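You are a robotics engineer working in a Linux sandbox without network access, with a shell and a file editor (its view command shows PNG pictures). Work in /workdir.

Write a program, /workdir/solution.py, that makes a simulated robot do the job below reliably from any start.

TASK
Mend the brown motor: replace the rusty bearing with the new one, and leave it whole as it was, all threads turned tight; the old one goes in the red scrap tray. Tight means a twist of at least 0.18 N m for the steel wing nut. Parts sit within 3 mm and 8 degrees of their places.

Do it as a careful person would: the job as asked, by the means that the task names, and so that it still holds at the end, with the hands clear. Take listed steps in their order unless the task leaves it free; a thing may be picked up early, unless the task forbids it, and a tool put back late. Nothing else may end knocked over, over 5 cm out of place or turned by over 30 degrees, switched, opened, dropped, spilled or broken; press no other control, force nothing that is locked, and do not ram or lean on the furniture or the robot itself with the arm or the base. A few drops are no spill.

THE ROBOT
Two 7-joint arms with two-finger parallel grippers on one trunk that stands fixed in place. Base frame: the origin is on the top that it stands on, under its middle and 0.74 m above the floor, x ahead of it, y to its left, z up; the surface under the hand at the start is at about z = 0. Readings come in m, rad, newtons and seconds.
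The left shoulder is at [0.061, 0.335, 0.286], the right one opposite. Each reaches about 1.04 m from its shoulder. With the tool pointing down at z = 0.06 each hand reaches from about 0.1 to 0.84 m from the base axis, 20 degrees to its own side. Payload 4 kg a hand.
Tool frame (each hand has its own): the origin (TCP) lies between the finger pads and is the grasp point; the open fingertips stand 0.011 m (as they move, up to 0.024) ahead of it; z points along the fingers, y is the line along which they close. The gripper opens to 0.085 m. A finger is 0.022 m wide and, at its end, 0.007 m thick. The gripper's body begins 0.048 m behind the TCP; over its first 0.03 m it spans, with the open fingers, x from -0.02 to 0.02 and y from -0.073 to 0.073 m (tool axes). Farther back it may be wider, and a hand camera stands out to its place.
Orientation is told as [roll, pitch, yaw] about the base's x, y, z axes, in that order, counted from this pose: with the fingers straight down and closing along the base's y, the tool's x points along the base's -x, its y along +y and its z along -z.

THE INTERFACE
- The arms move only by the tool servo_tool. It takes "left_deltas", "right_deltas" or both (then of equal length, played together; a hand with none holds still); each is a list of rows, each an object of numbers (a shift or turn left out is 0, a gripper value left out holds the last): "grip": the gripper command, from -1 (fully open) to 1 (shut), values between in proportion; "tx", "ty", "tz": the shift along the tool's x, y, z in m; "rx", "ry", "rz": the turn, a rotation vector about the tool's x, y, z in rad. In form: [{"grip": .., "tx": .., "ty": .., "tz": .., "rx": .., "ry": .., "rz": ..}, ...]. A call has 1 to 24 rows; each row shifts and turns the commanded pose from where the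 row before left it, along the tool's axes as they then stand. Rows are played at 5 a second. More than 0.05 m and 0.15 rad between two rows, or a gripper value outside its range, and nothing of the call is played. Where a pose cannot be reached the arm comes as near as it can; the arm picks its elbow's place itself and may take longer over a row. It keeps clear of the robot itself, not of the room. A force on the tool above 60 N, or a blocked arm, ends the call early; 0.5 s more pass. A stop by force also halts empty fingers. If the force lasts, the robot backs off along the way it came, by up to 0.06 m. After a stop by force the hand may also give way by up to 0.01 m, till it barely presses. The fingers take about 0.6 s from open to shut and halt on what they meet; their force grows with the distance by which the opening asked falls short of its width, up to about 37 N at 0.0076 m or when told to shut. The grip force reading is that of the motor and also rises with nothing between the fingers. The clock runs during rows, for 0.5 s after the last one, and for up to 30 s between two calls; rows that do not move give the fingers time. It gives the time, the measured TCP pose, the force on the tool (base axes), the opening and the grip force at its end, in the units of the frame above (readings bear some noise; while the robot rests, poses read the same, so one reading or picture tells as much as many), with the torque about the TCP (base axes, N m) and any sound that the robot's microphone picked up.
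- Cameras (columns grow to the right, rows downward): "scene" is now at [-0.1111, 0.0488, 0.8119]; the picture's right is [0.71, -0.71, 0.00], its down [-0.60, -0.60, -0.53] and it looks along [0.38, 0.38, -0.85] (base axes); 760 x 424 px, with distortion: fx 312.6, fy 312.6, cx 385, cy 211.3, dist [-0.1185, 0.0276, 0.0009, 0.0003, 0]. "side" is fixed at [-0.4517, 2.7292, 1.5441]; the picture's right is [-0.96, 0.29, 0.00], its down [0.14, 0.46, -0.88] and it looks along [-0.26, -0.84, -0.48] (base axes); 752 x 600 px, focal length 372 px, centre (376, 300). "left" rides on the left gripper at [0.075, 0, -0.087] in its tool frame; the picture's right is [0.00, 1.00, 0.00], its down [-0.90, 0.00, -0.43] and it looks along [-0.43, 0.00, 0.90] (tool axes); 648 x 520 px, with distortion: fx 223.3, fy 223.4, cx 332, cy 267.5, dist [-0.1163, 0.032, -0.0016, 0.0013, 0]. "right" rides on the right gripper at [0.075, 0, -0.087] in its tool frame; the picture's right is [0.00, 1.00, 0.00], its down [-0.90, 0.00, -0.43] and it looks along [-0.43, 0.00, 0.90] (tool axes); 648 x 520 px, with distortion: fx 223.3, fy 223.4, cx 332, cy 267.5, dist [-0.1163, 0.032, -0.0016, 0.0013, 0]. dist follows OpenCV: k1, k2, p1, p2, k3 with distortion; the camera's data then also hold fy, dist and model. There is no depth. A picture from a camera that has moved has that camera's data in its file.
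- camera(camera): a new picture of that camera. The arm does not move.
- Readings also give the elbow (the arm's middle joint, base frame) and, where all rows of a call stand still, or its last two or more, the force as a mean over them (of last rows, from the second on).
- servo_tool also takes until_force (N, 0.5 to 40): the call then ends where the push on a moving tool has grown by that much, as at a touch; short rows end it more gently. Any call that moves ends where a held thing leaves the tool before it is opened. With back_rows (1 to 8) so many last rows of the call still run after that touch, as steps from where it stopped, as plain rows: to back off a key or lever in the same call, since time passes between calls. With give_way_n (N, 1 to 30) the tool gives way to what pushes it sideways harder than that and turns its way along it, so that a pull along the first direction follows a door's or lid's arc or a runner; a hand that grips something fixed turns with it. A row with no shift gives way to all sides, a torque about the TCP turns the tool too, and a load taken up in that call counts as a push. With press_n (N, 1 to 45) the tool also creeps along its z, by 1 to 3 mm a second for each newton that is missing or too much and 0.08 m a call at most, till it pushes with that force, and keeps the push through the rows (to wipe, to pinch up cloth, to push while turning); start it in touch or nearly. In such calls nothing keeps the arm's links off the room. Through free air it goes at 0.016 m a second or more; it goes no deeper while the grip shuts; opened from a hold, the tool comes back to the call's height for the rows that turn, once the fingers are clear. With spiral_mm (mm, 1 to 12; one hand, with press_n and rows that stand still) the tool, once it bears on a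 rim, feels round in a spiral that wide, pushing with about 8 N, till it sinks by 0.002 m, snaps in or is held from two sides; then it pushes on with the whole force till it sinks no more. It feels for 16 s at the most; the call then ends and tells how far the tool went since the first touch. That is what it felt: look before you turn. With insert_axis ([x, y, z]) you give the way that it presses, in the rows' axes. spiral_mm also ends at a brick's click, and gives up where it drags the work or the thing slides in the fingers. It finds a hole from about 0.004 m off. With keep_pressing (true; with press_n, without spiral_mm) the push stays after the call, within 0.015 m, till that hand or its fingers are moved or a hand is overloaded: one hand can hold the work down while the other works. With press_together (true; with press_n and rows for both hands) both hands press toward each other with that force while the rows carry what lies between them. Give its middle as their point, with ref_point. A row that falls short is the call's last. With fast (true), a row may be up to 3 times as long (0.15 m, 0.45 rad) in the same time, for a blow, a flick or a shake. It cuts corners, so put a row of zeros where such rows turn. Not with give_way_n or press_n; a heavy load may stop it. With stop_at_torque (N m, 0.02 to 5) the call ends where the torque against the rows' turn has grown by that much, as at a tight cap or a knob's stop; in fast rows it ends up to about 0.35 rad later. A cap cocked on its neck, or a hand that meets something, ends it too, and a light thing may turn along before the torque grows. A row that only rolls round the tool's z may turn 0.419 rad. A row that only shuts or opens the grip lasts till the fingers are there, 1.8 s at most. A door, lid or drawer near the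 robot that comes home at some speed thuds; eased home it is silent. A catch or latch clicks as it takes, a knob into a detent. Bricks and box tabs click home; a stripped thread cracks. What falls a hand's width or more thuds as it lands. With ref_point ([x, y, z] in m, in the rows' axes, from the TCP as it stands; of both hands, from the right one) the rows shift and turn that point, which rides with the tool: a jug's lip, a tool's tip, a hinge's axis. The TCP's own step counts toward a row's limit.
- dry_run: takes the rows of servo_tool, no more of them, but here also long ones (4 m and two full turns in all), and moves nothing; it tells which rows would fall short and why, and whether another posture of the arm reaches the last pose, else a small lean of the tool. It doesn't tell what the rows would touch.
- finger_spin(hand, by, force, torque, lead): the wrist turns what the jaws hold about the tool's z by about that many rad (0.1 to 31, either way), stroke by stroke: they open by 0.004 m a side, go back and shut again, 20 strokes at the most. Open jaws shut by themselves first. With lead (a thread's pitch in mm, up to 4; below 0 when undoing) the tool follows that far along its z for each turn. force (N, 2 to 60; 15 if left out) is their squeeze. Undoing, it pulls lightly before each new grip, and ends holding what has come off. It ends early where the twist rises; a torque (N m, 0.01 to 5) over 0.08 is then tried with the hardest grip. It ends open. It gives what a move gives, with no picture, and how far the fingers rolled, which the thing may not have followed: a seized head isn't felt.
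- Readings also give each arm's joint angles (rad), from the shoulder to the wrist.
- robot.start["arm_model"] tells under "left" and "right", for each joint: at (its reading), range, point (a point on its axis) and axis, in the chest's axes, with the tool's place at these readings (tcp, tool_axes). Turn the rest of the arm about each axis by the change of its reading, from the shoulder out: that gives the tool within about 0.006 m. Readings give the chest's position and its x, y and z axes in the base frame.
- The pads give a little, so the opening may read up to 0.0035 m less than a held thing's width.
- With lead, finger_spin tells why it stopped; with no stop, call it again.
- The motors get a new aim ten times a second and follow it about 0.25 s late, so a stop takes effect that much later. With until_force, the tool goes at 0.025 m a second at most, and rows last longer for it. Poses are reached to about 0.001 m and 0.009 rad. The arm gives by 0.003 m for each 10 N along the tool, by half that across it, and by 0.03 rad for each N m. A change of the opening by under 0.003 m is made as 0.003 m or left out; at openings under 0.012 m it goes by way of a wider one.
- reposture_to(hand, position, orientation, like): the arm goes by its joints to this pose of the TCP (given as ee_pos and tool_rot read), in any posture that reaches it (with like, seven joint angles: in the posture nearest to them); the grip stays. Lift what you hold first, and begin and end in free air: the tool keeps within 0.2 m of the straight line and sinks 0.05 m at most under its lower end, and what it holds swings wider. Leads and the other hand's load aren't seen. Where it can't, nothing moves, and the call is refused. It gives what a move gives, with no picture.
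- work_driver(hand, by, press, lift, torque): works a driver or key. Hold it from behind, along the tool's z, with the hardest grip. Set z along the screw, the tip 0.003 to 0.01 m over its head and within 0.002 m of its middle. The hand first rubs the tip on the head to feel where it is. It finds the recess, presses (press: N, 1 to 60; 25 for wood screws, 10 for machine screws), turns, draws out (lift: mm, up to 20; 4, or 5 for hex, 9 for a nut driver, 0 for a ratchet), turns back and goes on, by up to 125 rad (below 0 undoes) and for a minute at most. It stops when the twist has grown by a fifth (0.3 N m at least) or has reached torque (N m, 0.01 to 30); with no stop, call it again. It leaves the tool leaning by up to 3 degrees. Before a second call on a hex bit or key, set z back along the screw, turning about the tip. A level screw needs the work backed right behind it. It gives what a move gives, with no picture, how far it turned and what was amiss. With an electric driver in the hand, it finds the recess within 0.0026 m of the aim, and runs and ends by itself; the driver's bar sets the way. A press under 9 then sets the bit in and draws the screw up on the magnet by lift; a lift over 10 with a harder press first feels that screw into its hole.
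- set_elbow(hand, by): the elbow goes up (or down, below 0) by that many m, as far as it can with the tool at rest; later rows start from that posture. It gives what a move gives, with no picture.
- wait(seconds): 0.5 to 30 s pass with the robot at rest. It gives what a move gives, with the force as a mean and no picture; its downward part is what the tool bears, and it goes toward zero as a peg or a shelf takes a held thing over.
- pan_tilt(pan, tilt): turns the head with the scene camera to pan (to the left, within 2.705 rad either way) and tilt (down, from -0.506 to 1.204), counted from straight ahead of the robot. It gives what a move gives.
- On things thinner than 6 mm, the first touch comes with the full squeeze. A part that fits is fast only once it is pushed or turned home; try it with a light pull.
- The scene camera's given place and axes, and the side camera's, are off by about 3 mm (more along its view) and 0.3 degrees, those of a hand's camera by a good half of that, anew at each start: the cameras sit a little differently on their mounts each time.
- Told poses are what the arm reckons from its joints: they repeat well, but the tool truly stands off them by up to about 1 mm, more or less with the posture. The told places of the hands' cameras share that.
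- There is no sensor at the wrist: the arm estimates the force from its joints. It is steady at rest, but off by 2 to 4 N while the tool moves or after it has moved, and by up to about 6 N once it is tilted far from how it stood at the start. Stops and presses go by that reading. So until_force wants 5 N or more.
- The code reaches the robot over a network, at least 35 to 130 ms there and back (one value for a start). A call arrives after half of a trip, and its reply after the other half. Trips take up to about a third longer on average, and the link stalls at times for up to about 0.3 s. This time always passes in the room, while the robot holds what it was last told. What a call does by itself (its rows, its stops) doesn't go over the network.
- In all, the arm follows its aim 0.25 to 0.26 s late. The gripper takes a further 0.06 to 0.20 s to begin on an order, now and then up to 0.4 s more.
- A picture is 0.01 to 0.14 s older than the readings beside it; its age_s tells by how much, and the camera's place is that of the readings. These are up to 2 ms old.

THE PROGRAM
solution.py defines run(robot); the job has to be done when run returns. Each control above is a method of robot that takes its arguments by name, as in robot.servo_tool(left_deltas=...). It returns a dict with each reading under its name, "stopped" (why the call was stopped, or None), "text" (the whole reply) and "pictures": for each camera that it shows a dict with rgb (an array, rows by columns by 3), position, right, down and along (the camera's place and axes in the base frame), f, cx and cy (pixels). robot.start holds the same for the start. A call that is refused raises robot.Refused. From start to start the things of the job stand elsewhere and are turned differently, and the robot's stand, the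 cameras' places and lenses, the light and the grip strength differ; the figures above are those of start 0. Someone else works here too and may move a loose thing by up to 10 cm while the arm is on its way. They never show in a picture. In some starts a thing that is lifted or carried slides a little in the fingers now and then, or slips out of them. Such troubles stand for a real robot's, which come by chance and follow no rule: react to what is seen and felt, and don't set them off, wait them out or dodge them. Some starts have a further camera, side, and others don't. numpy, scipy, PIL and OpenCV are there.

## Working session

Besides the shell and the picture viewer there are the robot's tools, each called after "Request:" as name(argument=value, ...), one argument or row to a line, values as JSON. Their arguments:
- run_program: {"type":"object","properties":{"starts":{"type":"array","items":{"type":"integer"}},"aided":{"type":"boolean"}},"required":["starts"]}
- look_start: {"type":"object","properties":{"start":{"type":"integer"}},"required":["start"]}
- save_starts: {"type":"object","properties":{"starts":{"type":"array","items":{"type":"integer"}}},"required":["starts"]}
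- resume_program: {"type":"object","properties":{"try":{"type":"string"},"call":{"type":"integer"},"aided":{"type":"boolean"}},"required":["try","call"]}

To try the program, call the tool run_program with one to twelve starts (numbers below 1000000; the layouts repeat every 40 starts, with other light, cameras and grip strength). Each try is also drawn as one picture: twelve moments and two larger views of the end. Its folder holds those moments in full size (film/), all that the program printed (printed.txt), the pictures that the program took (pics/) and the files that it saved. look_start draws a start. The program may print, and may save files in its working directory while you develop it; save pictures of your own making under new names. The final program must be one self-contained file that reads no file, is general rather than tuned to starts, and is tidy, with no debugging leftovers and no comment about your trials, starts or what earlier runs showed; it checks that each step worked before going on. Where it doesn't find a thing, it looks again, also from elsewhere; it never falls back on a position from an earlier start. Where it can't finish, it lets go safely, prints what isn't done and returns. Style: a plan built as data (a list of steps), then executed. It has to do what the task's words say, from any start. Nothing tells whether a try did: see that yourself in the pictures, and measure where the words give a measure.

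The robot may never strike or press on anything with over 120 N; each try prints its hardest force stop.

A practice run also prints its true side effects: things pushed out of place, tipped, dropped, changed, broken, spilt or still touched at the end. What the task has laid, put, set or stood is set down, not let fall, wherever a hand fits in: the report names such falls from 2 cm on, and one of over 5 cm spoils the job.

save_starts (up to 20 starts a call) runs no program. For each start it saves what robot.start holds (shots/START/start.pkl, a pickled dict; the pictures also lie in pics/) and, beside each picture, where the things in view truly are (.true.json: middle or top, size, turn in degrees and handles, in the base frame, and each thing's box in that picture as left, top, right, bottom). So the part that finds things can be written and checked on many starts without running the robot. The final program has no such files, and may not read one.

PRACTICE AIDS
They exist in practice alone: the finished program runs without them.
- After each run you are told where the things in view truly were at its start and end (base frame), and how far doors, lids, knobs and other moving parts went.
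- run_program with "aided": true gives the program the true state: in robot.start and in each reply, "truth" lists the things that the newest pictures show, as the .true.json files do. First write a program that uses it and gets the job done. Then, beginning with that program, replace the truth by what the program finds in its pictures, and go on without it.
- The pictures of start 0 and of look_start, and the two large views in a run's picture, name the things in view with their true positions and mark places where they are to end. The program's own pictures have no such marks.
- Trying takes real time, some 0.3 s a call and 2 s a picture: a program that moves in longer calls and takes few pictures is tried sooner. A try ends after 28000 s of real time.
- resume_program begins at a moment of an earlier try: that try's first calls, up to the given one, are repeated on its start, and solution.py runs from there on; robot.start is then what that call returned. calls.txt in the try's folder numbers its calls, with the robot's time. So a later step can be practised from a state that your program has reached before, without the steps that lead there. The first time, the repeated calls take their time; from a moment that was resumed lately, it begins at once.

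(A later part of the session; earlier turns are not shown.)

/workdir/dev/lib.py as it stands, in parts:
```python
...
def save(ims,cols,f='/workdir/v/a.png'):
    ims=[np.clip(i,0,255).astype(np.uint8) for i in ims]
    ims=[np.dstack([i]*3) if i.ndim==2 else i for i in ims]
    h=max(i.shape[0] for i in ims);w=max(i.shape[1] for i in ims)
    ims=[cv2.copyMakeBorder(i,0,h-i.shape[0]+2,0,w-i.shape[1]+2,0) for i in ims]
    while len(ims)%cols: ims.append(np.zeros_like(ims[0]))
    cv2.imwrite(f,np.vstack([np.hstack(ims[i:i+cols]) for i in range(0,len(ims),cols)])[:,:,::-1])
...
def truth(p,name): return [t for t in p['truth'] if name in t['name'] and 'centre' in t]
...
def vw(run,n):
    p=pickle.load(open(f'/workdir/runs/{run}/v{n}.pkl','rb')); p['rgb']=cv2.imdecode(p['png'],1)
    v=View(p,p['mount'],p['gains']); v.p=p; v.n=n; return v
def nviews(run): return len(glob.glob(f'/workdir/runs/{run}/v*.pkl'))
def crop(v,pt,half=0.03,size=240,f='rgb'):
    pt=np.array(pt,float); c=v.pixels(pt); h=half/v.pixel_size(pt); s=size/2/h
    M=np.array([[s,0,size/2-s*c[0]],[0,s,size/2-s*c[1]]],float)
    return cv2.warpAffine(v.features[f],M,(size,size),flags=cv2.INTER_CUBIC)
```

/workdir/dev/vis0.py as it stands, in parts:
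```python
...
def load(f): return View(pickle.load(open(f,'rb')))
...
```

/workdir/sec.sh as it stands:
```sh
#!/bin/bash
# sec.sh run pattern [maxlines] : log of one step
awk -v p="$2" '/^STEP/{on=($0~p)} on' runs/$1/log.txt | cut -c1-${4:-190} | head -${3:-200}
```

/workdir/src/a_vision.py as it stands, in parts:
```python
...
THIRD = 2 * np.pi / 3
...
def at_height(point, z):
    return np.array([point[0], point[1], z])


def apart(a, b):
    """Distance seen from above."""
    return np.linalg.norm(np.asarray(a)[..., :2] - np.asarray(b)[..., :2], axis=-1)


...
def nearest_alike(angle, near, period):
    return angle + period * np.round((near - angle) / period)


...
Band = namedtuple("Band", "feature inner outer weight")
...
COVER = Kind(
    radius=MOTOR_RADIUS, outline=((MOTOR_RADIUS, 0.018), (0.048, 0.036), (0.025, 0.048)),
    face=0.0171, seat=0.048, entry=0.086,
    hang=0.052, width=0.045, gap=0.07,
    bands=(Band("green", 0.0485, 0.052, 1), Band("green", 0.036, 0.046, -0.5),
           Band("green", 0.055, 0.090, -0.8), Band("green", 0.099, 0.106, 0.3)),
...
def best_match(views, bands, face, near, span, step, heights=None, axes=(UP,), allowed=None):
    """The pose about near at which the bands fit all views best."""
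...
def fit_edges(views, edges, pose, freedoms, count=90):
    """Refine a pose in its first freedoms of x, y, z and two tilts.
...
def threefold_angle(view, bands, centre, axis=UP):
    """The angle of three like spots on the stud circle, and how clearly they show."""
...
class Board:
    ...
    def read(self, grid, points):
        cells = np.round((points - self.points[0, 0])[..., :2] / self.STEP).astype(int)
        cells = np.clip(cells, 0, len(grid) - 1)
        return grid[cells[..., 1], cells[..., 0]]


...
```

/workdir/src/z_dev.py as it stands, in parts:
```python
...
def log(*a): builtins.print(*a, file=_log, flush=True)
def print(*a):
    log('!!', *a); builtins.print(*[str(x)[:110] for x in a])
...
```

Request:
run_program(
  starts=[11,25,26,27,29,31],
  aided=true,
)

```text
start 11: the program ran to its end; ended at 3361 s after 2248 calls; force stops 0; side effects: none; picture: runs/020_start11/film.png
truly, at the start (base frame, m): new bearing middle [0.366, 0.522, 0.015], turned -122.0 degrees; motor top cover middle [0.52, 0.59, 0.072], turned -135.0 degrees; cream canopy middle [0.52, 0.59, 0.108], turned -135.0 degrees; steel wing nut middle [0.581, 0.529, 0.06], turned -135.0 degrees; steel wing nut middle [0.542, 0.674, 0.06], turned -135.0 degrees; steel wing nut middle [0.436, 0.568, 0.06], turned -135.0 degrees; red scrap tray top [0.262, 0.452, 0.013], turned -135.0 degrees; blue work t-shirt middle [0.293, 0.114, 0.044], its own corners (two of the hem, then the upper outer ends) [[0.222, 0.174, 0.003], [0.313, 0.119, 0.002], [0.148, 0.083, 0.012], [0.287, 0.204, 0.001]], the middle of its top edge [0.348, 0.014, 0.004], 12% lying open; ceiling fan motor middle [0.52, 0.59, 0.071], turned -135.0 degrees; bright starting coil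 middle [0.187, -0.074, 0.034], turned -45.0 degrees; red scrap tray middle [0.262, 0.452, 0.02], turned -135.0 degrees; dark running coil middle [0.138, -0.025, 0.034], turned -45.0 degrees; ceiling fan job board middle [0.53, 0.58, 0.016], turned -135.0 degrees; dark running coil middle [0.152, -0.11, 0.034], turned -45.0 degrees; bright starting coil middle [0.103, -0.06, 0.034], turned -45.0 degrees; bright starting coil middle [0.117, -0.145, 0.034], turned -45.0 degrees
truly, at the end (base frame, m): new bearing middle [0.409, 0.338, 0.026], turned -172.0 degrees; motor top cover middle [0.516, 0.589, 0.072], turned -134.0 degrees; cream canopy middle [0.595, 0.739, 0.021], turned -132.0 degrees; steel wing nut middle [0.579, 0.529, 0.06], turned -134.0 degrees; steel wing nut middle [0.537, 0.673, 0.06], turned -133.0 degrees; steel wing nut middle [0.433, 0.564, 0.06], turned -173.0 degrees; rusty bearing middle [0.516, 0.589, 0.074], turned -134.0 degrees; red scrap tray top [0.262, 0.452, 0.013], turned -135.0 degrees; ceiling fan motor middle [0.516, 0.589, 0.071], turned -134.0 degrees; ceiling fan job board middle [0.53, 0.579, 0.016], turned -135.0 degrees; blue work t-shirt middle [0.293, 0.114, 0.044], its own corners (two of the hem, then the upper outer ends) [[0.222, 0.174, 0.003], [0.313, 0.119, 0.002], [0.148, 0.083, 0.012], [0.287, 0.204, 0.001]], the middle of its top edge [0.348, 0.014, 0.004], 12% lying open; red scrap tray middle [0.262, 0.452, 0.02], turned -135.0 degrees; bright starting coil middle [0.187, -0.074, 0.034], turned -45.0 degrees; dark running coil middle [0.138, -0.025, 0.034], turned -45.0 degrees; dark running coil middle [0.152, -0.11, 0.034], turned -45.0 degrees; bright starting coil middle [0.103, -0.06, 0.034], turned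 -45.0 degrees
tip canopy: the fingers missed the canopy
ready bearing: the new bearing cannot be got upright and in the open
ready bearing: the new bearing cannot be got upright and in the open
ready bearing: the new bearing cannot be got upright and in the open
bearing under: the new bearing cannot be got upright and in the open
bearing under: the new bearing cannot be got upright and in the open
bearing under: the new bearing cannot be got upright and in the open
ready bearing u: the new bearing cannot be got upright and in the open
ready bearing u: the new bearing cannot be got upright and in the open
ready bearing u: the new bearing cannot be got upright and in the open
nut off: stopped in row 3 (left hand): the held thing left the tool; the commanded pose is now the measured on
freeing the hand: the first wing nut slipped out
nut off: the fingers missed the first wing nut
nut off: the motor is not to be seen where it was
nut under: stopped in row 3 (left hand): the held thing left the tool; the commanded pose is now the measured 
freeing the hand: the first wing nut slipped out
nut under: stopped in row 4 (left hand): the held thing left the tool; the commanded pose is now the measured 
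freeing the hand: the first wing nut slipped out
nut under: stopped in row 3 (left hand): the held thing left the tool; the commanded pose is now the measured 
freeing the hand: the first wing nut slipped out
ready nut u: stopped in row 3 (left hand): the held thing left the tool; the commanded pose is now the measure
freeing the hand: the first wing nut slipped out
ready nut u: stopped in row 4 (left hand): the held thing left the tool; the commanded pose is now the measure
freeing the hand: the first wing nut slipped out
ready nut u: stopped in row 4 (left hand): the held thing left the tool; the commanded pose is now the measure
freeing the hand: the first wing nut slipped out
The motor is mended.

start 25: the program ran to its end; ended at 1067 s after 656 calls; force stops 0; side effects: none; picture: runs/020_start25/film.png
truly, at the start (base frame, m): new bearing middle [0.385, 0.42, 0.015], turned -146.0 degrees; motor top cover middle [0.484, 0.555, 0.072], turned -135.0 degrees; cream canopy middle [0.484, 0.555, 0.108], turned -135.0 degrees; steel wing nut middle [0.546, 0.494, 0.06], turned -135.0 degrees; steel wing nut middle [0.507, 0.639, 0.06], turned -135.0 degrees; steel wing nut middle [0.401, 0.533, 0.06], turned -135.0 degrees; red scrap tray top [0.251, 0.415, 0.013], turned 50.0 degrees; blue work t-shirt middle [0.258, 0.078, 0.044], its own corners (two of the hem, then the upper outer ends) [[0.186, 0.139, 0.003], [0.278, 0.084, 0.002], [0.113, 0.047, 0.012], [0.252, 0.168, 0.001]], the middle of its top edge [0.313, -0.021, 0.004], 12% lying open; ceiling fan motor middle [0.484, 0.555, 0.071], turned -135.0 degrees; ceiling fan job board middle [0.495, 0.544, 0.016], turned -135.0 degrees; red scrap tray middle [0.251, 0.415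, 0.02], turned 50.0 degrees; bright starting coil middle [0.152, -0.11, 0.034], turned -45.0 degrees; dark running coil middle [0.103, -0.06, 0.034], turned -45.0 degrees; dark running coil middle [0.117, -0.145, 0.034], turned -45.0 degrees
truly, at the end (base frame, m): new bearing middle [0.363, 0.364, 0.015], turned 38.0 degrees; motor top cover middle [0.485, 0.555, 0.072], turned -135.0 degrees; cream canopy middle [0.461, 0.393, 0.021], turned -158.0 degrees; steel wing nut middle [0.546, 0.494, 0.06], turned -135.0 degrees; steel wing nut middle [0.38, 0.434, 0.018], turned -179.0 degrees; steel wing nut middle [0.401, 0.533, 0.06], turned -135.0 degrees; red scrap tray top [0.251, 0.415, 0.013], turned 50.0 degrees; red scrap tray middle [0.251, 0.415, 0.02], turned 50.0 degrees; ceiling fan motor middle [0.485, 0.555, 0.071], turned -135.0 degrees; blue work t-shirt middle [0.258, 0.078, 0.044], its own corners (two of the hem, then the upper outer ends) [[0.186, 0.139, 0.003], [0.278, 0.084, 0.002], [0.113, 0.047, 0.012], [0.252, 0.168, 0.001]], the middle of its top edge [0.313, -0.021, 0.004], 12% lying open; ceiling fan job board middle [0.495, 0.544, 0.016], turned -135.0 degrees; bright starting coil middle [0.152, -0.11, 0.034], turned -45.0 degrees; dark running coil middle [0.103, -0.06, 0.034], turned -45.0 degrees; dark running coil middle [0.117, -0.145, 0.034], turned -45.0 degrees
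tip bearing: stopped in row 3 (left hand): the held thing left the tool; the commanded pose is now the measure
freeing the hand: the new bearing slipped out
ready bearing: stopped in row 4 (left hand): the held thing left the tool; the commanded pose is now the measu
freeing the hand: the new bearing slipped out
bearing under: the fingers missed the new bearing
The motor is mended.

start 26: the program ran to its end; ended at 965 s after 579 calls; force stops 0; side effects: none; picture: runs/020_start26/film.png
truly, at the start (base frame, m): new bearing middle [0.304, 0.591, 0.015], turned -79.0 degrees; motor top cover middle [0.484, 0.555, 0.072], turned -135.0 degrees; cream canopy middle [0.484, 0.555, 0.108], turned -135.0 degrees; steel wing nut middle [0.546, 0.494, 0.06], turned -135.0 degrees; steel wing nut middle [0.507, 0.639, 0.06], turned -135.0 degrees; steel wing nut middle [0.401, 0.533, 0.06], turned -135.0 degrees; red scrap tray top [0.267, 0.421, 0.013], turned 6.0 degrees; blue work t-shirt middle [0.258, 0.078, 0.044], its own corners (two of the hem, then the upper outer ends) [[0.186, 0.139, 0.003], [0.278, 0.084, 0.002], [0.113, 0.047, 0.012], [0.252, 0.168, 0.001]], the middle of its top edge [0.313, -0.021, 0.004], 12% lying open; bright starting coil middle [0.152, -0.11, 0.034], turned -45.0 degrees; dark running coil middle [0.103, -0.06, 0.034], turned -45.0 degrees; ceiling fan motor middle [0.484, 0.555, 0.071], turned -135.0 degrees; dark running coil middle [0.117, -0.145, 0.034], turned -45.0 degrees; red scrap tray middle [0.267, 0.421, 0.02], turned 6.0 degrees; bright starting coil middle [0.067, -0.095, 0.034], turned -45.0 degrees; ceiling fan job board middle [0.495, 0.544, 0.016], turned -135.0 degrees; bright starting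 coil middle [0.081, -0.18, 0.034], turned -45.0 degrees
truly, at the end (base frame, m): new bearing middle [0.358, 0.308, 0.015], turned -141.0 degrees; motor top cover middle [0.485, 0.555, 0.072], turned -135.0 degrees; cream canopy middle [0.399, 0.403, 0.021], turned 13.0 degrees; steel wing nut middle [0.546, 0.494, 0.06], turned -135.0 degrees; steel wing nut middle [0.659, 0.587, 0.018], turned 165.0 degrees; steel wing nut middle [0.401, 0.533, 0.06], turned -135.0 degrees; red scrap tray top [0.268, 0.421, 0.013], turned 6.0 degrees; ceiling fan motor middle [0.485, 0.555, 0.071], turned -135.0 degrees; blue work t-shirt middle [0.258, 0.078, 0.044], its own corners (two of the hem, then the upper outer ends) [[0.186, 0.139, 0.003], [0.278, 0.084, 0.002], [0.113, 0.047, 0.012], [0.252, 0.168, 0.001]], the middle of its top edge [0.313, -0.021, 0.004], 12% lying open; ceiling fan job board middle [0.495, 0.544, 0.016], turned -135.0 degrees; ceiling fan leaflet middle [0.732, 0.339, 0.133], turned -128.0 degrees; bright starting coil middle [0.152, -0.11, 0.034], turned -45.0 degrees; dark running coil middle [0.103, -0.06, 0.034], turned -45.0 degrees; dark running coil middle [0.117, -0.145, 0.034], turned -45.0 degrees; red scrap tray middle [0.268, 0.421, 0.02], turned 6.0 degrees; bright starting coil middle [0.081, -0.18, 0.034], turned -45.0 degrees
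tip canopy: the fingers missed the canopy
The motor is mended.

start 27: the program ran to its end; ended at 1037 s after 604 calls; force stops 0; side effects: none; picture: runs/020_start27/film.png
truly, at the start (base frame, m): new bearing middle [0.367, 0.481, 0.015], turned 116.0 degrees; motor top cover middle [0.484, 0.555, 0.072], turned -135.0 degrees; cream canopy middle [0.484, 0.555, 0.108], turned -135.0 degrees; steel wing nut middle [0.546, 0.494, 0.06], turned -135.0 degrees; steel wing nut middle [0.507, 0.639, 0.06], turned -135.0 degrees; steel wing nut middle [0.401, 0.533, 0.06], turned -135.0 degrees; red scrap tray top [0.226, 0.417, 0.013], turned -135.0 degrees; blue work t-shirt middle [0.258, 0.078, 0.044], its own corners (two of the hem, then the upper outer ends) [[0.186, 0.139, 0.003], [0.278, 0.084, 0.002], [0.113, 0.047, 0.012], [0.252, 0.168, 0.001]], the middle of its top edge [0.313, -0.021, 0.004], 12% lying open; red scrap tray middle [0.226, 0.417, 0.02], turned -135.0 degrees; ceiling fan motor middle [0.484, 0.555, 0.071], turned -135.0 degrees; bright starting coil middle [0.152, -0.11, 0.034], turned -45.0 degrees; ceiling fan job board middle [0.495, 0.544, 0.016], turned -135.0 degrees; dark running coil middle [0.103, -0.06, 0.034], turned -45.0 degrees
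truly, at the end (base frame, m): new bearing middle [0.349, 0.479, 0.015], turned 172.0 degrees; motor top cover middle [0.483, 0.555, 0.072], turned -133.0 degrees; cream canopy middle [0.596, 0.694, 0.021], turned -178.0 degrees; steel wing nut middle [0.546, 0.495, 0.06], turned -133.0 degrees; steel wing nut middle [0.5, 0.717, 0.018], turned 163.0 degrees; steel wing nut middle [0.4, 0.53, 0.06], turned -133.0 degrees; red scrap tray top [0.226, 0.417, 0.013], turned -135.0 degrees; ceiling fan motor middle [0.483, 0.555, 0.071], turned -133.0 degrees; ceiling fan job board middle [0.495, 0.544, 0.016], turned -135.0 degrees; blue work t-shirt middle [0.26, 0.08, 0.042], its own corners (two of the hem, then the upper outer ends) [[0.186, 0.139, 0.003], [0.278, 0.084, 0.002], [0.112, 0.043, 0.013], [0.252, 0.168, 0.001]], the middle of its top edge [0.313, -0.021, 0.004], 12% lying open; bright starting coil middle [0.152, -0.11, 0.034], turned -45.0 degrees; red scrap tray middle [0.226, 0.417, 0.02], turned -135.0 degrees; dark running coil middle [0.103, -0.06, 0.034], turned -45.0 degrees
ready bearing: stopped in row 12 (left hand): the held thing left the tool; the commanded pose is now the meas
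freeing the hand: the new bearing slipped out
The motor is mended.

start 29: the program ran to its end; ended at 3355 s after 1945 calls; force stops 1, the hardest at 60 N; side effects: none; picture: runs/020_start29/film.png
truly, at the start (base frame, m): new bearing middle [0.586, 0.462, 0.015], turned -148.0 degrees; motor top cover middle [0.484, 0.555, 0.072], turned -135.0 degrees; cream canopy middle [0.484, 0.555, 0.108], turned -135.0 degrees; steel wing nut middle [0.546, 0.494, 0.06], turned -135.0 degrees; steel wing nut middle [0.507, 0.639, 0.06], turned -135.0 degrees; steel wing nut middle [0.401, 0.533, 0.06], turned -135.0 degrees; red scrap tray top [0.303, 0.411, 0.013], turned -12.0 degrees; blue work t-shirt middle [0.258, 0.078, 0.044], its own corners (two of the hem, then the upper outer ends) [[0.186, 0.139, 0.003], [0.278, 0.084, 0.002], [0.113, 0.047, 0.012], [0.252, 0.168, 0.001]], the middle of its top edge [0.313, -0.021, 0.004], 12% lying open; ceiling fan motor middle [0.484, 0.555, 0.071], turned -135.0 degrees; ceiling fan job board middle [0.495, 0.544, 0.016], turned -135.0 degrees; red scrap tray middle [0.303, 0.411, 0.02], turned -12.0 degrees; bright starting coil middle [0.152, -0.11, 0.034], turned -45.0 degrees; dark running coil middle [0.103, -0.06, 0.034], turned -45.0 degrees
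truly, at the end (base frame, m): new bearing middle [0.625, 0.644, 0.026], turned 28.0 degrees; motor top cover middle [0.485, 0.554, 0.072], turned -135.0 degrees; cream canopy middle [0.475, 0.396, 0.021], turned 108.0 degrees; steel wing nut middle [0.547, 0.493, 0.06], turned -135.0 degrees; steel wing nut middle [0.396, 0.32, 0.018], turned -165.0 degrees; steel wing nut middle [0.402, 0.531, 0.06], turned -135.0 degrees; red scrap tray top [0.304, 0.41, 0.013], turned -12.0 degrees; red scrap tray middle [0.304, 0.41, 0.02], turned -12.0 degrees; blue work t-shirt middle [0.258, 0.078, 0.044], its own corners (two of the hem, then the upper outer ends) [[0.186, 0.139, 0.003], [0.278, 0.084, 0.002], [0.113, 0.047, 0.012], [0.252, 0.168, 0.001]], the middle of its top edge [0.313, -0.021, 0.004], 12% lying open; ceiling fan motor middle [0.486, 0.554, 0.071], turned -135.0 degrees; ceiling fan job board middle [0.497, 0.543, 0.016], turned -135.0 degrees; bright starting coil middle [0.152, -0.11, 0.034], turned -45.0 degrees; dark running coil middle [0.103, -0.06, 0.034], turned -45.0 degrees; ceiling fan leaflet middle [0.711, 0.314, 0.133], turned -139.0 degrees
tip bearing: the fingers missed the new bearing
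ready bearing: the new bearing cannot be got upright and in the open
ready bearing: the new bearing cannot be got upright and in the open
ready bearing: the new bearing cannot be got upright and in the open
bearing under: the new bearing cannot be got upright and in the open
bearing under: the new bearing cannot be got upright and in the open
bearing under: the new bearing cannot be got upright and in the open
ready bearing u: the new bearing cannot be got upright and in the open
ready bearing u: the new bearing cannot be got upright and in the open
ready bearing u: the new bearing cannot be got upright and in the open
nut under: the fingers missed the first wing nut
The motor is mended.

start 31: the program ran to its end; ended at 1304 s after 813 calls; force stops 0; side effects: none; picture: runs/020_start31/film.png
truly, at the start (base frame, m): new bearing middle [0.352, 0.633, 0.015], turned 127.0 degrees; motor top cover middle [0.484, 0.555, 0.072], turned -135.0 degrees; cream canopy middle [0.484, 0.555, 0.108], turned -135.0 degrees; steel wing nut middle [0.546, 0.494, 0.06], turned -135.0 degrees; steel wing nut middle [0.507, 0.639, 0.06], turned -135.0 degrees; steel wing nut middle [0.401, 0.533, 0.06], turned -135.0 degrees; red scrap tray top [0.226, 0.417, 0.013], turned -135.0 degrees; blue work t-shirt middle [0.258, 0.078, 0.044], its own corners (two of the hem, then the upper outer ends) [[0.186, 0.139, 0.003], [0.278, 0.084, 0.002], [0.113, 0.047, 0.012], [0.252, 0.168, 0.001]], the middle of its top edge [0.313, -0.021, 0.004], 12% lying open; bright starting coil middle [0.152, -0.11, 0.034], turned -45.0 degrees; dark running coil middle [0.103, -0.06, 0.034], turned -45.0 degrees; ceiling fan motor middle [0.484, 0.555, 0.071],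 turned -135.0 degrees; dark running coil middle [0.117, -0.145, 0.034], turned -45.0 degrees; ceiling fan job board middle [0.495, 0.544, 0.016], turned -135.0 degrees; red scrap tray middle [0.226, 0.417, 0.02], turned -135.0 degrees; bright starting coil middle [0.067, -0.095, 0.034], turned -45.0 degrees
truly, at the end (base frame, m): new bearing middle [0.496, 0.718, 0.015], turned -96.0 degrees; motor top cover middle [0.485, 0.555, 0.072], turned -135.0 degrees; cream canopy middle [0.609, 0.685, 0.021], turned -54.0 degrees; steel wing nut middle [0.546, 0.493, 0.06], turned -135.0 degrees; steel wing nut middle [0.349, 0.478, 0.018], turned -149.0 degrees; steel wing nut middle [0.401, 0.533, 0.06], turned -135.0 degrees; red scrap tray top [0.226, 0.417, 0.013], turned -135.0 degrees; red scrap tray middle [0.226, 0.417, 0.02], turned -135.0 degrees; blue work t-shirt middle [0.258, 0.078, 0.044], its own corners (two of the hem, then the upper outer ends) [[0.186, 0.139, 0.003], [0.278, 0.084, 0.002], [0.113, 0.047, 0.012], [0.252, 0.168, 0.001]], the middle of its top edge [0.313, -0.021, 0.004], 12% lying open; ceiling fan motor middle [0.485, 0.555, 0.071], turned -135.0 degrees; ceiling fan job board middle [0.495, 0.544, 0.016], turned -135.0 degrees; bright starting coil middle [0.152, -0.11, 0.034], turned -45.0 degrees; dark running coil middle [0.103, -0.06, 0.034], turned -45.0 degrees; dark running coil middle [0.117, -0.145, 0.034], turned -45.0 degrees; bright starting coil middle [0.067, -0.095, 0.034], turned -45.0 degrees
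jam canopy: the fingers missed the canopy
ready bearing: stopped in row 6 (left hand): the held thing left the tool; the commanded pose is now the measu
freeing the hand: the new bearing slipped out
ready bearing: the new bearing cannot be got upright and in the open
ready bearing: stopped in row 5 (left hand): the held thing left the tool; the commanded pose is now the measu
freeing the hand: the new bearing slipped out
bearing under: stopped in row 11 (left hand): the held thing left the tool; the commanded pose is now the meas
freeing the hand: the new bearing slipped out
bearing under: stopped in row 4 (left hand): the held thing left the tool; the commanded pose is now the measu
freeing the hand: the new bearing slipped out
The motor is mended.
```

```bash
cd /workdir && ./sec.sh 020_start11 'nut off' 50 190 | grep -vE 'best_match|>settle|PIC' | head -36; echo; grep -h DRY runs/020_start11/log.txt | head -3;  grep -h DRY runs/020_start11/log.txt | grep short: | head -2; grep -B12 -A3 -E 'force|blocked' runs/020_start29/log.txt | cut -c1-190 | grep -vE 'best_match|>settle|PIC' | head -24
```

```text
STEP nut off at call 1709 cpu 438
  #1710 2677s 5r  [410.0 340.5 175.5] r-2,-5,-2.979 F-2,1,2 M0.04 o62.3  
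  #1711 2680s 10r  [446.2 579.0 174.7] r-2,-5,-2.981 F-2,0,1 M0.09 o62.3  
 =fit_edges (v184) . P([517.0 590.3 48.0] t0.0@0 s0.79 h0) 2 -> P([517.2 590.0 48.0] t0.0@0 s0.99 h0)
  #1714 2683s 6r  [465.9 661.6 174.9] r-2,-5,-2.981 F-2,3,1 M0.07 o62.3  
 =fit_shape v185 . [539.6 673.5 51.0] 0.0060 -> P([535.0 674.5 51.0] t0.0@0 s0.69 h138)
 >locate first wing nut
  #1717 2686s 4r  [467.9 662.0 174.9] r-2,-5,-2.981 F-2,3,-0 M0.15 o62.3  
 =fit_shape v186 . [533.0 675.0 9.0] 0.0080 -> P([530.1 676.2 18.8] t62.0@-72 s0.48 h288)
 =fit_shape v186 . [619.0 755.0 9.0] 0.0080 -> P([620.3 756.2 9.0] t0.0@0 s0.34 h30)
 =fit_shape v186 . [608.0 765.0 9.0] 0.0080 -> P([617.7 760.1 9.0] t0.0@0 s0.34 h41)
 =fit_shape v186 . [623.0 741.0 9.0] 0.0080 -> P([622.4 750.8 9.0] t0.0@0 s0.33 h16)
 =fit_shape v186 . [455.0 757.0 9.0] 0.0080 -> P([454.8 753.9 9.0] t0.0@0 s0.20 h61)
  #1720 2690s 6r  [475.5 756.8 174.7] r-2,-5,-2.981 F-2,1,1 M0.09 o62.3  
 =fit_shape v187 . [531.9 670.6 9.0] 0.0200 -> P([528.7 653.4 9.0] t0.0@149 s0.58 h149)
  #1723 2692s 4r  [472.9 740.0 175.1] r-2,-5,-2.981 F-1,1,1 M0.08 o62.3  
 =fit_shape v188 . [528.7 653.4 9.0] 0.0200 -> P([529.2 657.0 9.0] t0.0@150 s0.57 h150)
  #1726 2697s 12r  [342.8 455.7 270.9] r-2,-5,-2.981 F0,1,2 M0.09 o62.3  
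 =fit_shape v189 . [398.6 326.9 9.0] 0.0080 -> P([398.9 326.9 9.0] t0.0@0 s0.48 h-6)
 =fit_shape v189 . [438.6 582.9 9.0] 0.0080 -> P([442.6 571.6 18.8] t62.0@132 s0.32 h132)
 =fit_shape v189 . [531.6 665.9 51.0] 0.0080 -> P([523.8 669.0 60.8] t62.0@91 s0.28 h91)
 =fit_shape v189 . [204.6 551.9 9.0] 0.0080 -> P([209.0 553.0 18.8] t62.0@-176 s0.26 h184)
 =fit_shape v189 . [506.6 665.9 51.0] 0.0080 -> P([509.7 668.8 60.8] t62.0@91 s0.24 h91)
  #1729 2702s 8r  [324.8 315.2 174.9] r-2,-5,-2.981 F-1,2,2 M0.09 o62.3  
 =fit_shape v190 . [398.9 326.9 9.0] 0.0200 -> P([404.5 333.9 18.8] t62.0@87 s0.47 h87)
  #1732 2705s 4r  [330.6 327.9 175.2] r-2,-5,-2.981 F0,-1,2 M0.23 o62.3  
 =fit_shape v191 . [404.7 339.7 9.0] 0.0200 -> P([400.0 336.8 9.0] t0.0@0 s0.48 h126)
 =fit_shape v191 . [400.0 336.8 9.0] 0.0200 -> P([400.1 336.6 9.0] t0.0@0 s0.48 h128)
  #1735 2709s 10r  [266.3 547.0 175.1] r-2,-5,-2.981 F-2,-0,2 M0.11 o62.3  
 =fit_shape v192 . [438.6 575.9 9.0] 0.0200 -> P([448.2 566.3 18.8] t62.0@-27 s0.55 h333)

  #66 DRY 'every row is in reach'
  #90 DRY 'every row is in reach'
  #267 DRY 'left hand would fall short: row 3 (row 3: the arm would meet the other arm; short by 0.0 m and 0.279 rad; another posture of the arm reaches the last '
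  #267 DRY 'left hand would fall short: row 3 (row 3: the arm would meet the other arm; short by 0.0 m and 0.279 rad; another posture of the arm reaches the last '
  #338 DRY 'left hand would fall short: row 3 (row 3: the arm would meet the other arm; short by 0.0 m and 0.209 rad; another posture of the arm reaches the last '
 =fit_shape v215 . [429.7 728.9 9.0] 0.0080 -> P([429.6 733.7 18.8] t62.0@-33 s0.19 h327)
 =fit_shape v215 . [378.0 644.1 9.0] 0.0200 -> P([378.0 644.1 9.0] t0.0@72 s0.61 h72)
 >pinch first wing nut P([378.0 644.1 9.0] t0.0@72 s0.61 h72) -3.8387 -0.6000
  #1906 3286s 1r  [301.8 649.4 174.8] r-2,3,3.076 F4,2,2 M-0.05 o42.8  
  #1907 3288s 3r  [302.2 650.1 175.1] r-4,0,2.443 F3,-1,2 M-0.04 o42.8  
  #1908 3291s 11r  [348.2 669.2 85.2] r-5,598,2.445 F5,-2,-1 M-0.04 o42.8  
  #1909 3294s 14r until_=8 [374.1 647.6 36.3] r-5,598,2.445 F4,1,2 M-0.24 o42.8  
  #1910 3295s 2r until_=7 [374.0 647.7 36.5] r-5,598,2.445 F4,1,2 M-0.24 o42.8  
  #1911 3297s 1r  [374.0 647.7 36.4] r-5,598,2.445 F4,1,2 M-0.25 o12.5  
  #1912 3300s 14r until_=6 [398.6 630.7 40.5] r-14,600,2.449 F3,-1,1 M-0.19 o12.5 stopped in row 13 (left hand): the force on the tool passed its limit at 60 N (the reading ['stops so far: 1
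  #1913 3301s 1r  [398.2 631.5 40.6] r-3,599,2.456 F3,-1,2 M-0.26 o43.2  ['stops so far: 1, the hardest at 60 N'] T:stenut[402.0 627.0 18.0]t0y160 rel[3.8 -4.5 -22.6]
  #1914 3304s 11r  [367.8 657.3 110.6] r-3,599,2.456 F4,0,0 M-0.37 o43.2  ['stops so far: 1, the hardest at 60 N']
UNDER first wing nut
```

```bash
cd /workdir && cat > ops.sh <<'E'
#!/bin/bash
# ops.sh run step [lines]: the recovery operations and truth changes of a step
./sec.sh $1 "$2" 3000 400 | grep -E '^STEP|^!!|^DROP|^READY|^UNDER|>pinch|>stand_up|>draw_out|>close_on|>lay_down|T:' | sed -E 's/^  #([0-9]+) .* (o[0-9.]+) .*T:/   #\1 \2 T:/; s/^  #([0-9]+) .* T:/   #\1 T:/; s/ rel\[[^]]*\]//g; s/\.0([] ])/\1/g; s/ at call//; s/ cpu.*//; s/first wing nut/nut/; s/new bearing/brg/' | cut -c1-110 | head -${3:-40}
E
chmod +x ops.sh; ./ops.sh 020_start11 'ready bearing at' 16;  ./ops.sh 020_start29 'ready bearing at' 16; ./ops.sh 020_start31 'ready bearing at' 22;  ./ops.sh 020_start26 'ready bearing at' 16
```

```text
STEP ready bearing 330
 >stand_up brg P([421.3 316 26.5] t90.0@102 s0.66 h102)
 >pinch brg P([421.3 316 26.5] t90.0@102 s0.66 h102) -1.3590
 >lay_down [410 340.3 9] -4.5790
 >stand_up brg P([407 332.4 26.5] t90.0@99 s0.66 h99)
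 >pinch brg P([407 332.4 26.5] t90.0@99 s0.66 h99) -1.4090
   #368 o34.8 T:newbea[406 338 26]t90y-170
 >lay_down [410 340.3 9] -4.5790
 >stand_up brg P([408 332.8 26.5] t90.0@98 s0.67 h98)
 >pinch brg P([408 332.8 26.5] t90.0@98 s0.67 h98) -1.4340
 >lay_down [410 340.3 9] -4.5790
   #391 o34.8 T:newbea[408 337 59]t90y-172
 >stand_up brg P([408.4 332.5 26.5] t90.0@98 s0.65 h98)
 >pinch brg P([408.4 332.5 26.5] t90.0@98 s0.65 h98) -1.4340
   #410 o34.5 T:newbea[407 339 26]t90y-172
 >lay_down [410 340.3 9] -4.5790
STEP ready bearing 451
 >stand_up brg P([646.6 629.3 26.5] t90.0@134 s0.69 h134)
 >pinch brg P([646.6 629.3 26.5] t90.0@134 s0.69 h134) -0.8104
 >lay_down [644.7 624.9 9] -4.2100
 >stand_up brg P([645.8 618.7 26.5] t90.0@117 s0.64 h117)
 >pinch brg P([645.8 618.7 26.5] t90.0@117 s0.64 h117) -1.0972
   #487 o34.8 T:newbea[643 624 26]t90y25
 >lay_down [644.7 614.9 9] -4.2100
 >stand_up brg P([645.4 608.1 26.5] t90.0@119 s0.64 h119)
 >pinch brg P([645.4 608.1 26.5] t90.0@119 s0.64 h119) -1.0722
 >lay_down [644.7 614.9 9] -4.2100
 >stand_up brg P([645.9 608.4 26.5] t90.0@120 s0.64 h120)
 >pinch brg P([645.9 608.4 26.5] t90.0@120 s0.64 h120) -1.0472
 >lay_down [644.7 614.9 9] -4.2100
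 >stand_up brg P([644.9 607.5 26.5] t90.0@119 s0.64 h119)
 >pinch brg P([644.9 607.5 26.5] t90.0@119 s0.64 h119) -1.0722
STEP ready bearing 331
 >stand_up brg P([390.8 296.3 26.5] t90.0@56 s0.68 h56)
 >pinch brg P([390.8 296.3 26.5] t90.0@56 s0.68 h56) -2.1694
 >lay_down [385.2 304.7 9] -4.5310
   #348 o0 T:newbea[394 302 26]t90y69
!! ready bearing: stopped in row 6 (left hand): the held thing left the tool; the commanded pose is now the me
!! freeing the hand: the brg slipped out
 >stand_up brg P([400.1 298.8 26.5] t90.0@159 s0.69 h159)
 >pinch brg P([400.1 298.8 26.5] t90.0@159 s0.69 h159) -0.3618
 >lay_down [385.2 304.7 9] -4.5310
   #370 o34.7 T:newbea[396 300 59]t90y-170
 >stand_up brg P([385.5 297.5 26.5] t90.0@99 s0.71 h99)
 >pinch brg P([385.5 297.5 26.5] t90.0@99 s0.71 h99) -1.4090
 >lay_down [385.2 304.7 9] -4.5310
 >stand_up brg P([385.7 298.6 26.5] t90.0@102 s0.68 h102)
 >pinch brg P([385.7 298.6 26.5] t90.0@102 s0.68 h102) -1.3590
   #410 o34.7 T:newbea[384 304 26]t90y12
 >lay_down [385.2 304.7 9] -4.5310
 >stand_up brg P([384.5 298.2 26.5] t90.0@101 s0.70 h101)
 >pinch brg P([384.5 298.2 26.5] t90.0@101 s0.70 h101) -1.3840
 >lay_down [385.2 304.7 9] -4.5310
   #433 o34.7 T:newbea[383 302 59]t90y10
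STEP ready bearing 331
 >stand_up brg P([428.9 339.2 26.5] t90.0@46 s0.71 h46)
 >pinch brg P([428.9 339.2 26.5] t90.0@46 s0.71 h46) -2.3312 0.6100
   #350 o35.2 T:newbea[446 357 64]t4y-151
   #352 o50.4 T:newbea[446 357 15]t0y-152 crecan[399 403 21]t0y13
READY brg P([446 356.9 9] t0.0@0 s1.00 h0)
```

```bash
cd /workdir && for n in 25 27 31; do echo == $n; grep -B5 -A1 '^  #.*held thing left' runs/020_start$n/log.txt | grep -E '^  #|>' | sed -E 's/stopped in (row [0-9]+).*the commanded[^T]*/SLIP \1 /; s/ rel\[[^]]*\]//g' | cut -c1-140 | head -24; done
```

```text
== 25
  #245 380s 13r until_=8 [375.9 290.0 34.4] r-2,-281,1.562 F1,-1,0 M0.31 o47.2  
  #246 381s 2r until_=7 [375.9 290.0 34.2] r-2,-281,1.562 F1,-1,0 M0.31 o47.2  
 >settle [375.5 290.0 33.5] .
  #247 383s 4r  [375.8 289.6 33.5] r0,-609,1.557 F-1,-2,-0 M-0.07 o47.2  
  #248 385s 1r  [375.8 289.7 34.6] r2,-613,1.555 F-1,-2,2 M-0.14 o33.1  
  #249 386s 3r  [375.8 289.5 46.1] r0,-611,1.557 F-0,-3,1 M-0.16 o13.1 SLIP row 3 T:newbea[377.0 296.0 14.0]t0y-162
  #415 645s 2r until_=7 [375.3 293.7 37.6] r5,2,-1.548 F0,0,-0 M0.17 o47.5  
 >settle [375.1 294.0 37.3] .
  #416 646s 1r  [375.4 293.7 37.6] r5,2,-1.548 F0,-0,0 M0.18 o34.7  
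 >lay_down [374.8 294.9 9.0] -4.7210
  #417 648s 3r  [374.9 293.4 70.8] r5,2,-1.548 F1,-1,-2 M0.02 o34.7  
  #418 649s 9r  [375.6 293.1 70.9] r-7,5,-3.014 F0,-1,-1 M0.02 o0.0 SLIP row 4 T:newbea[353.0 282.0 15.0]t180y-37
== 27
  #333 542s 2r until_=7 [383.5 289.1 37.1] r2,3,-0.452 F0,1,-1 M0.08 o47.6  
 >settle [383.0 289.6 37.3] .
  #334 544s 1r  [383.6 289.3 37.3] r2,2,-0.452 F0,-0,-1 M0.05 o34.7   T:newbea[384.0 289.0 26.0]t90y-116
 >lay_down [363.5 292.6 9.0] -4.7080
  #335 545s 3r  [383.3 289.2 70.3] r2,2,-0.452 F0,0,0 M0.01 o34.7  
  #336 549s 12r  [383.3 289.5 70.2] r-3,0,1.572 F0,0,-2 M-0.03 o0.0 SLIP row 12 T:newbea[420.0 305.0 26.0]t90y-156
== 31
  #345 534s 2r until_=7 [393.7 301.2 37.7] r-2,3,-2.171 F-0,-1,2 M-0.05 o47.5  
 >settle [393.9 300.9 37.3] .
  #346 535s 1r  [393.7 301.1 37.8] r-2,3,-2.171 F0,-1,2 M-0.04 o34.7  
 >lay_down [385.2 304.7 9.0] -4.5310
  #347 536s 3r  [393.8 301.4 71.3] r0,3,-2.171 F-1,-2,-0 M-0.16 o34.7  
  #348 538s 7r  [394.1 301.0 71.7] r-7,0,2.064 F-1,-2,-1 M-0.16 o0.0 SLIP row 6 T:newbea[394.0 302.0 26.0]t90y69
  #560 875s 2r until_=7 [385.2 302.4 37.4] r2,0,-1.409 F-3,-1,1 M-0.06 o47.5  
 >settle [385.8 302.6 37.3] .
  #561 876s 1r  [385.3 302.4 37.4] r0,0,-1.410 F-2,-0,1 M-0.06 o34.7  
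 >lay_down [385.2 304.7 9.0] -4.5310
  #562 878s 3r  [385.4 302.3 70.9] r2,0,-1.410 F-2,-2,-2 M-0.25 o34.7  
  #563 879s 9r  [385.2 302.9 70.5] r-4,2,-3.109 F-2,0,0 M-0.17 o0.0 SLIP row 5 T:newbea[365.0 285.0 15.0]t0y123
  #585 913s 2r  [366.5 283.7 40.3] r-2,5,-2.930 F-1,-0,-2 M-0.27 o33.7  
 =comes_free 0.0060 -> True
 >lay_down [360.6 618.4 9.0] -1.9537
  #586 914s 3r  [365.7 284.0 67.4] r-2,5,-2.930 F-2,-2,-2 M-0.20 o33.7  
  #587 916s 4r  [366.2 284.2 67.6] r3,0,-1.958 F-2,-2,-0 M-0.15 o33.7  
  #588 918s 22r  [362.0 474.2 95.5] r5,0,-1.951 F-2,-4,-1 M-0.12 o0.0 SLIP row 11 T:newbea[362.0 449.0 15.0]t0y178
 >settle [362.3 448.6 34.0] .
  #612 954s 1r  [362.3 448.5 33.8] r2,5,-2.929 F-1,-2,2 M-0.07 o34.7  
  #613 955s 2r  [362.0 448.4 40.1] r2,5,-2.929 F-2,-3,-2 M-0.15 o34.7  
 =comes_free 0.0060 -> True
 >lay_down [425.6 681.4 9.0] -4.0305
  #614 956s 4r  [361.8 448.8 79.7] r2,5,-2.929 F-1,-2,-2 M-0.30 o0.0 SLIP row 4 T:newbea[362.0 448.0 15.0]t0y-172
```

```bash
cd /workdir && cat > dev/slides.py <<'E'
import re,glob,sys
for f in sorted(glob.glob('/workdir/runs/0*/log.txt')):
    r=f.split('/')[-2]
    if int(r[:3])<int(sys.argv[1]): continue
    for l in open(f):
        m=re.match(r'  #(\d+) \d+s (\d+)r (\S*) .*?\[([-\d. ]+)\] r(-?\d+),(-?\d+).* o([\d.]+) (.*)T:(.*)',l)
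        if not m or 'CHAOS' in l: continue
        o=float(m[7]); z=float(m[4].split()[2])
        if abs(int(m[5]))>60 or abs(int(m[6]))>60: continue
        for k,c,t,rel in re.findall(r'(\w+)\[([^]]*)\]t(\d+)y-?\d+ rel\[([^]]*)\]',m[9]):
            rel=[float(x) for x in rel.split()]; cz=float(c.split()[2])
            w,nom={'motcov':(44.7,-28),'crecan':(52.5,-20),'newbea':(34.3,-19.5),'rusbea':(33.8,-18.5),'stenut':(12.3,-18)}.get(k,(0,0))
            if w and abs(o-w)<2.5 and abs(rel[0])<15 and abs(rel[1])<15 and (abs(rel[2]-nom)>2.2 or int(t)>3 or abs(rel[0])>2.5 or abs(rel[1])>2.5) and int(t)<80 and not m[3]: print(r,m[1],k,'z',cz,'t',t,rel,'o',o)
E
python3 dev/slides.py 15 | head -40
```

```text
015_start0 182 stenut z 123.0 t 2 [0.5, -0.3, -15.6] o 12.0
015_start0 200 motcov z 160.0 t 1 [0.4, -0.3, -33.5] o 44.5
015_start11 219 rusbea z 43.0 t 3 [-0.7, -0.9, -13.0] o 33.1
015_start2 239 newbea z 91.0 t 52 [-0.4, 0.2, -21.2] o 34.8
015_start2 240 newbea z 57.0 t 42 [-0.7, -0.4, -20.4] o 34.8
016_start15 130 stenut z 79.0 t 8 [0.6, -0.2, -18.4] o 13.3
016_start23 99 stenut z 39.0 t 1 [-0.2, 0.1, -14.7] o 11.9
016_start23 308 newbea z 141.0 t 0 [0.5, 1.2, -24.0] o 33.1
016_start23 343 motcov z 158.0 t 0 [0.1, 0.1, -34.8] o 44.4
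016_start30 130 stenut z 78.0 t 7 [0.5, 0.5, -19.1] o 13.2
016_start30 131 stenut z 76.0 t 6 [2.1, 0.7, -20.9] o 12.3
017_start0 272 stenut z 42.0 t 20 [-2.7, -0.6, -18.6] o 12.5
017_start1 289 stenut z 41.0 t 20 [-4.9, 0.1, -18.7] o 12.8
017_start15 131 stenut z 40.0 t 79 [-2.4, 3.5, -17.4] o 12.2
017_start15 325 stenut z 41.0 t 20 [-5.2, -0.7, -18.1] o 12.9
017_start5 241 stenut z 41.0 t 20 [-4.7, -0.7, -18.2] o 12.9
017_start6 226 stenut z 41.0 t 19 [4.2, 0.1, -20.1] o 12.5
018_start11 313 rusbea z 41.0 t 4 [-2.2, -1.7, -17.3] o 34.8
018_start14 101 stenut z 66.0 t 0 [0.0, 0.2, -14.4] o 12.1
018_start14 225 motcov z 47.0 t 0 [-1.0, -0.3, -33.2] o 44.5
018_start15 71 crecan z 58.0 t 54 [1.2, -0.5, -10.9] o 54.4
019_start2 62 crecan z 69.0 t 20 [-0.4, -1.5, -20.2] o 52.5
019_start22 160 stenut z 37.0 t 0 [0.1, -0.3, -15.6] o 12.0
020_start26 423 newbea z 39.0 t 33 [-7.2, -0.8, -21.3] o 33.1
020_start26 565 stenut z 42.0 t 27 [7.1, -0.2, -17.3] o 12.4
020_start27 594 stenut z 44.0 t 29 [-4.3, 0.2, -18.6] o 12.2
020_start29 1935 stenut z 42.0 t 29 [-6.4, 0.7, -17.5] o 12.5
020_start31 680 newbea z 40.0 t 29 [-6.3, -1.8, -20.8] o 33.1
020_start31 802 stenut z 43.0 t 29 [-6.5, -2.0, -18.4] o 12.4
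```

```bash
cd /workdir && cat > /tmp/a.py <<'E'
exec(open('/workdir/dev/lib.py').read())
POST=(Band("grey",0,0.005,1),Band("grey",0.007,0.011,-1))
errs=[];ims=[]
for r in ['020_start11','020_start27','019_start13','019_start21','016_start10','016_start12','018_start7','019_start17']:
    e=[]
    for i in range(8,nviews(r)+1):
        p=pickle.load(open(f'/workdir/runs/{r}/v{i}.pkl','rb'))
        m=truth(p,'fan motor'); c=truth(p,'cover'); b=truth(p,'new bearing')
        if r=='020_start27' or r=='019_start21':pass
        if not m or not c: continue
        m=m[0]
        if apart(p['position'],m['centre'])>0.012 or abs(p['position'][2]-0.262)>0.005 or abs(c[0]['centre'][2]-0.072)>0.002 or p['opening']<0: continue
        v=vw(r,i)
        pose=fit_edges([v],COVER.edges,best_match([v],COVER.bands,COVER.face,at_height(m['centre'],0.048),0.01,0.001),2)
        a,s=threefold_angle(v,POST,at_height(pose.foot,0.059))
        e.append((np.degrees(nearest_alike(a-np.radians(m['yaw']+135+75),0,THIRD)),s))
    e=np.array(e); print(r,len(e),'err',e[:,0].min().round(2),e[:,0].max().round(2),'clear',e[:,1].min().round(2),e[:,1].max().round(2))
r='020_start25'
k=0
for i in range(8,nviews(r)+1):
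    p=pickle.load(open(f'/workdir/runs/{r}/v{i}.pkl','rb')); b=truth(p,'new bearing')
    if b and apart(p['position'],b[0]['centre'])<0.015 and b[0]['centre'][2]<0.016 and b[0]['tilt']==(0,180,999)[k]:
        ims.append(crop(vw(r,i),b[0]['centre'],0.025,240)); k+=1
save(ims,2)
E
python3 /tmp/a.py
```

```text
020_start11 5 err -0.48 -0.03 clear 0.8 0.84
020_start27 3 err -0.03 0.4 clear 1.02 1.03
019_start13 14 err -0.54 0.57 clear 0.91 1.18
019_start21 13 err -0.31 0.69 clear 0.8 0.98
016_start10 14 err -0.69 0.28 clear 0.86 1.05
016_start12 14 err -0.72 0.28 clear 0.94 1.21
018_start7 14 err 0.06 0.72 clear 0.94 1.22
019_start17 14 err -0.06 0.6 clear 0.89 1.15
```

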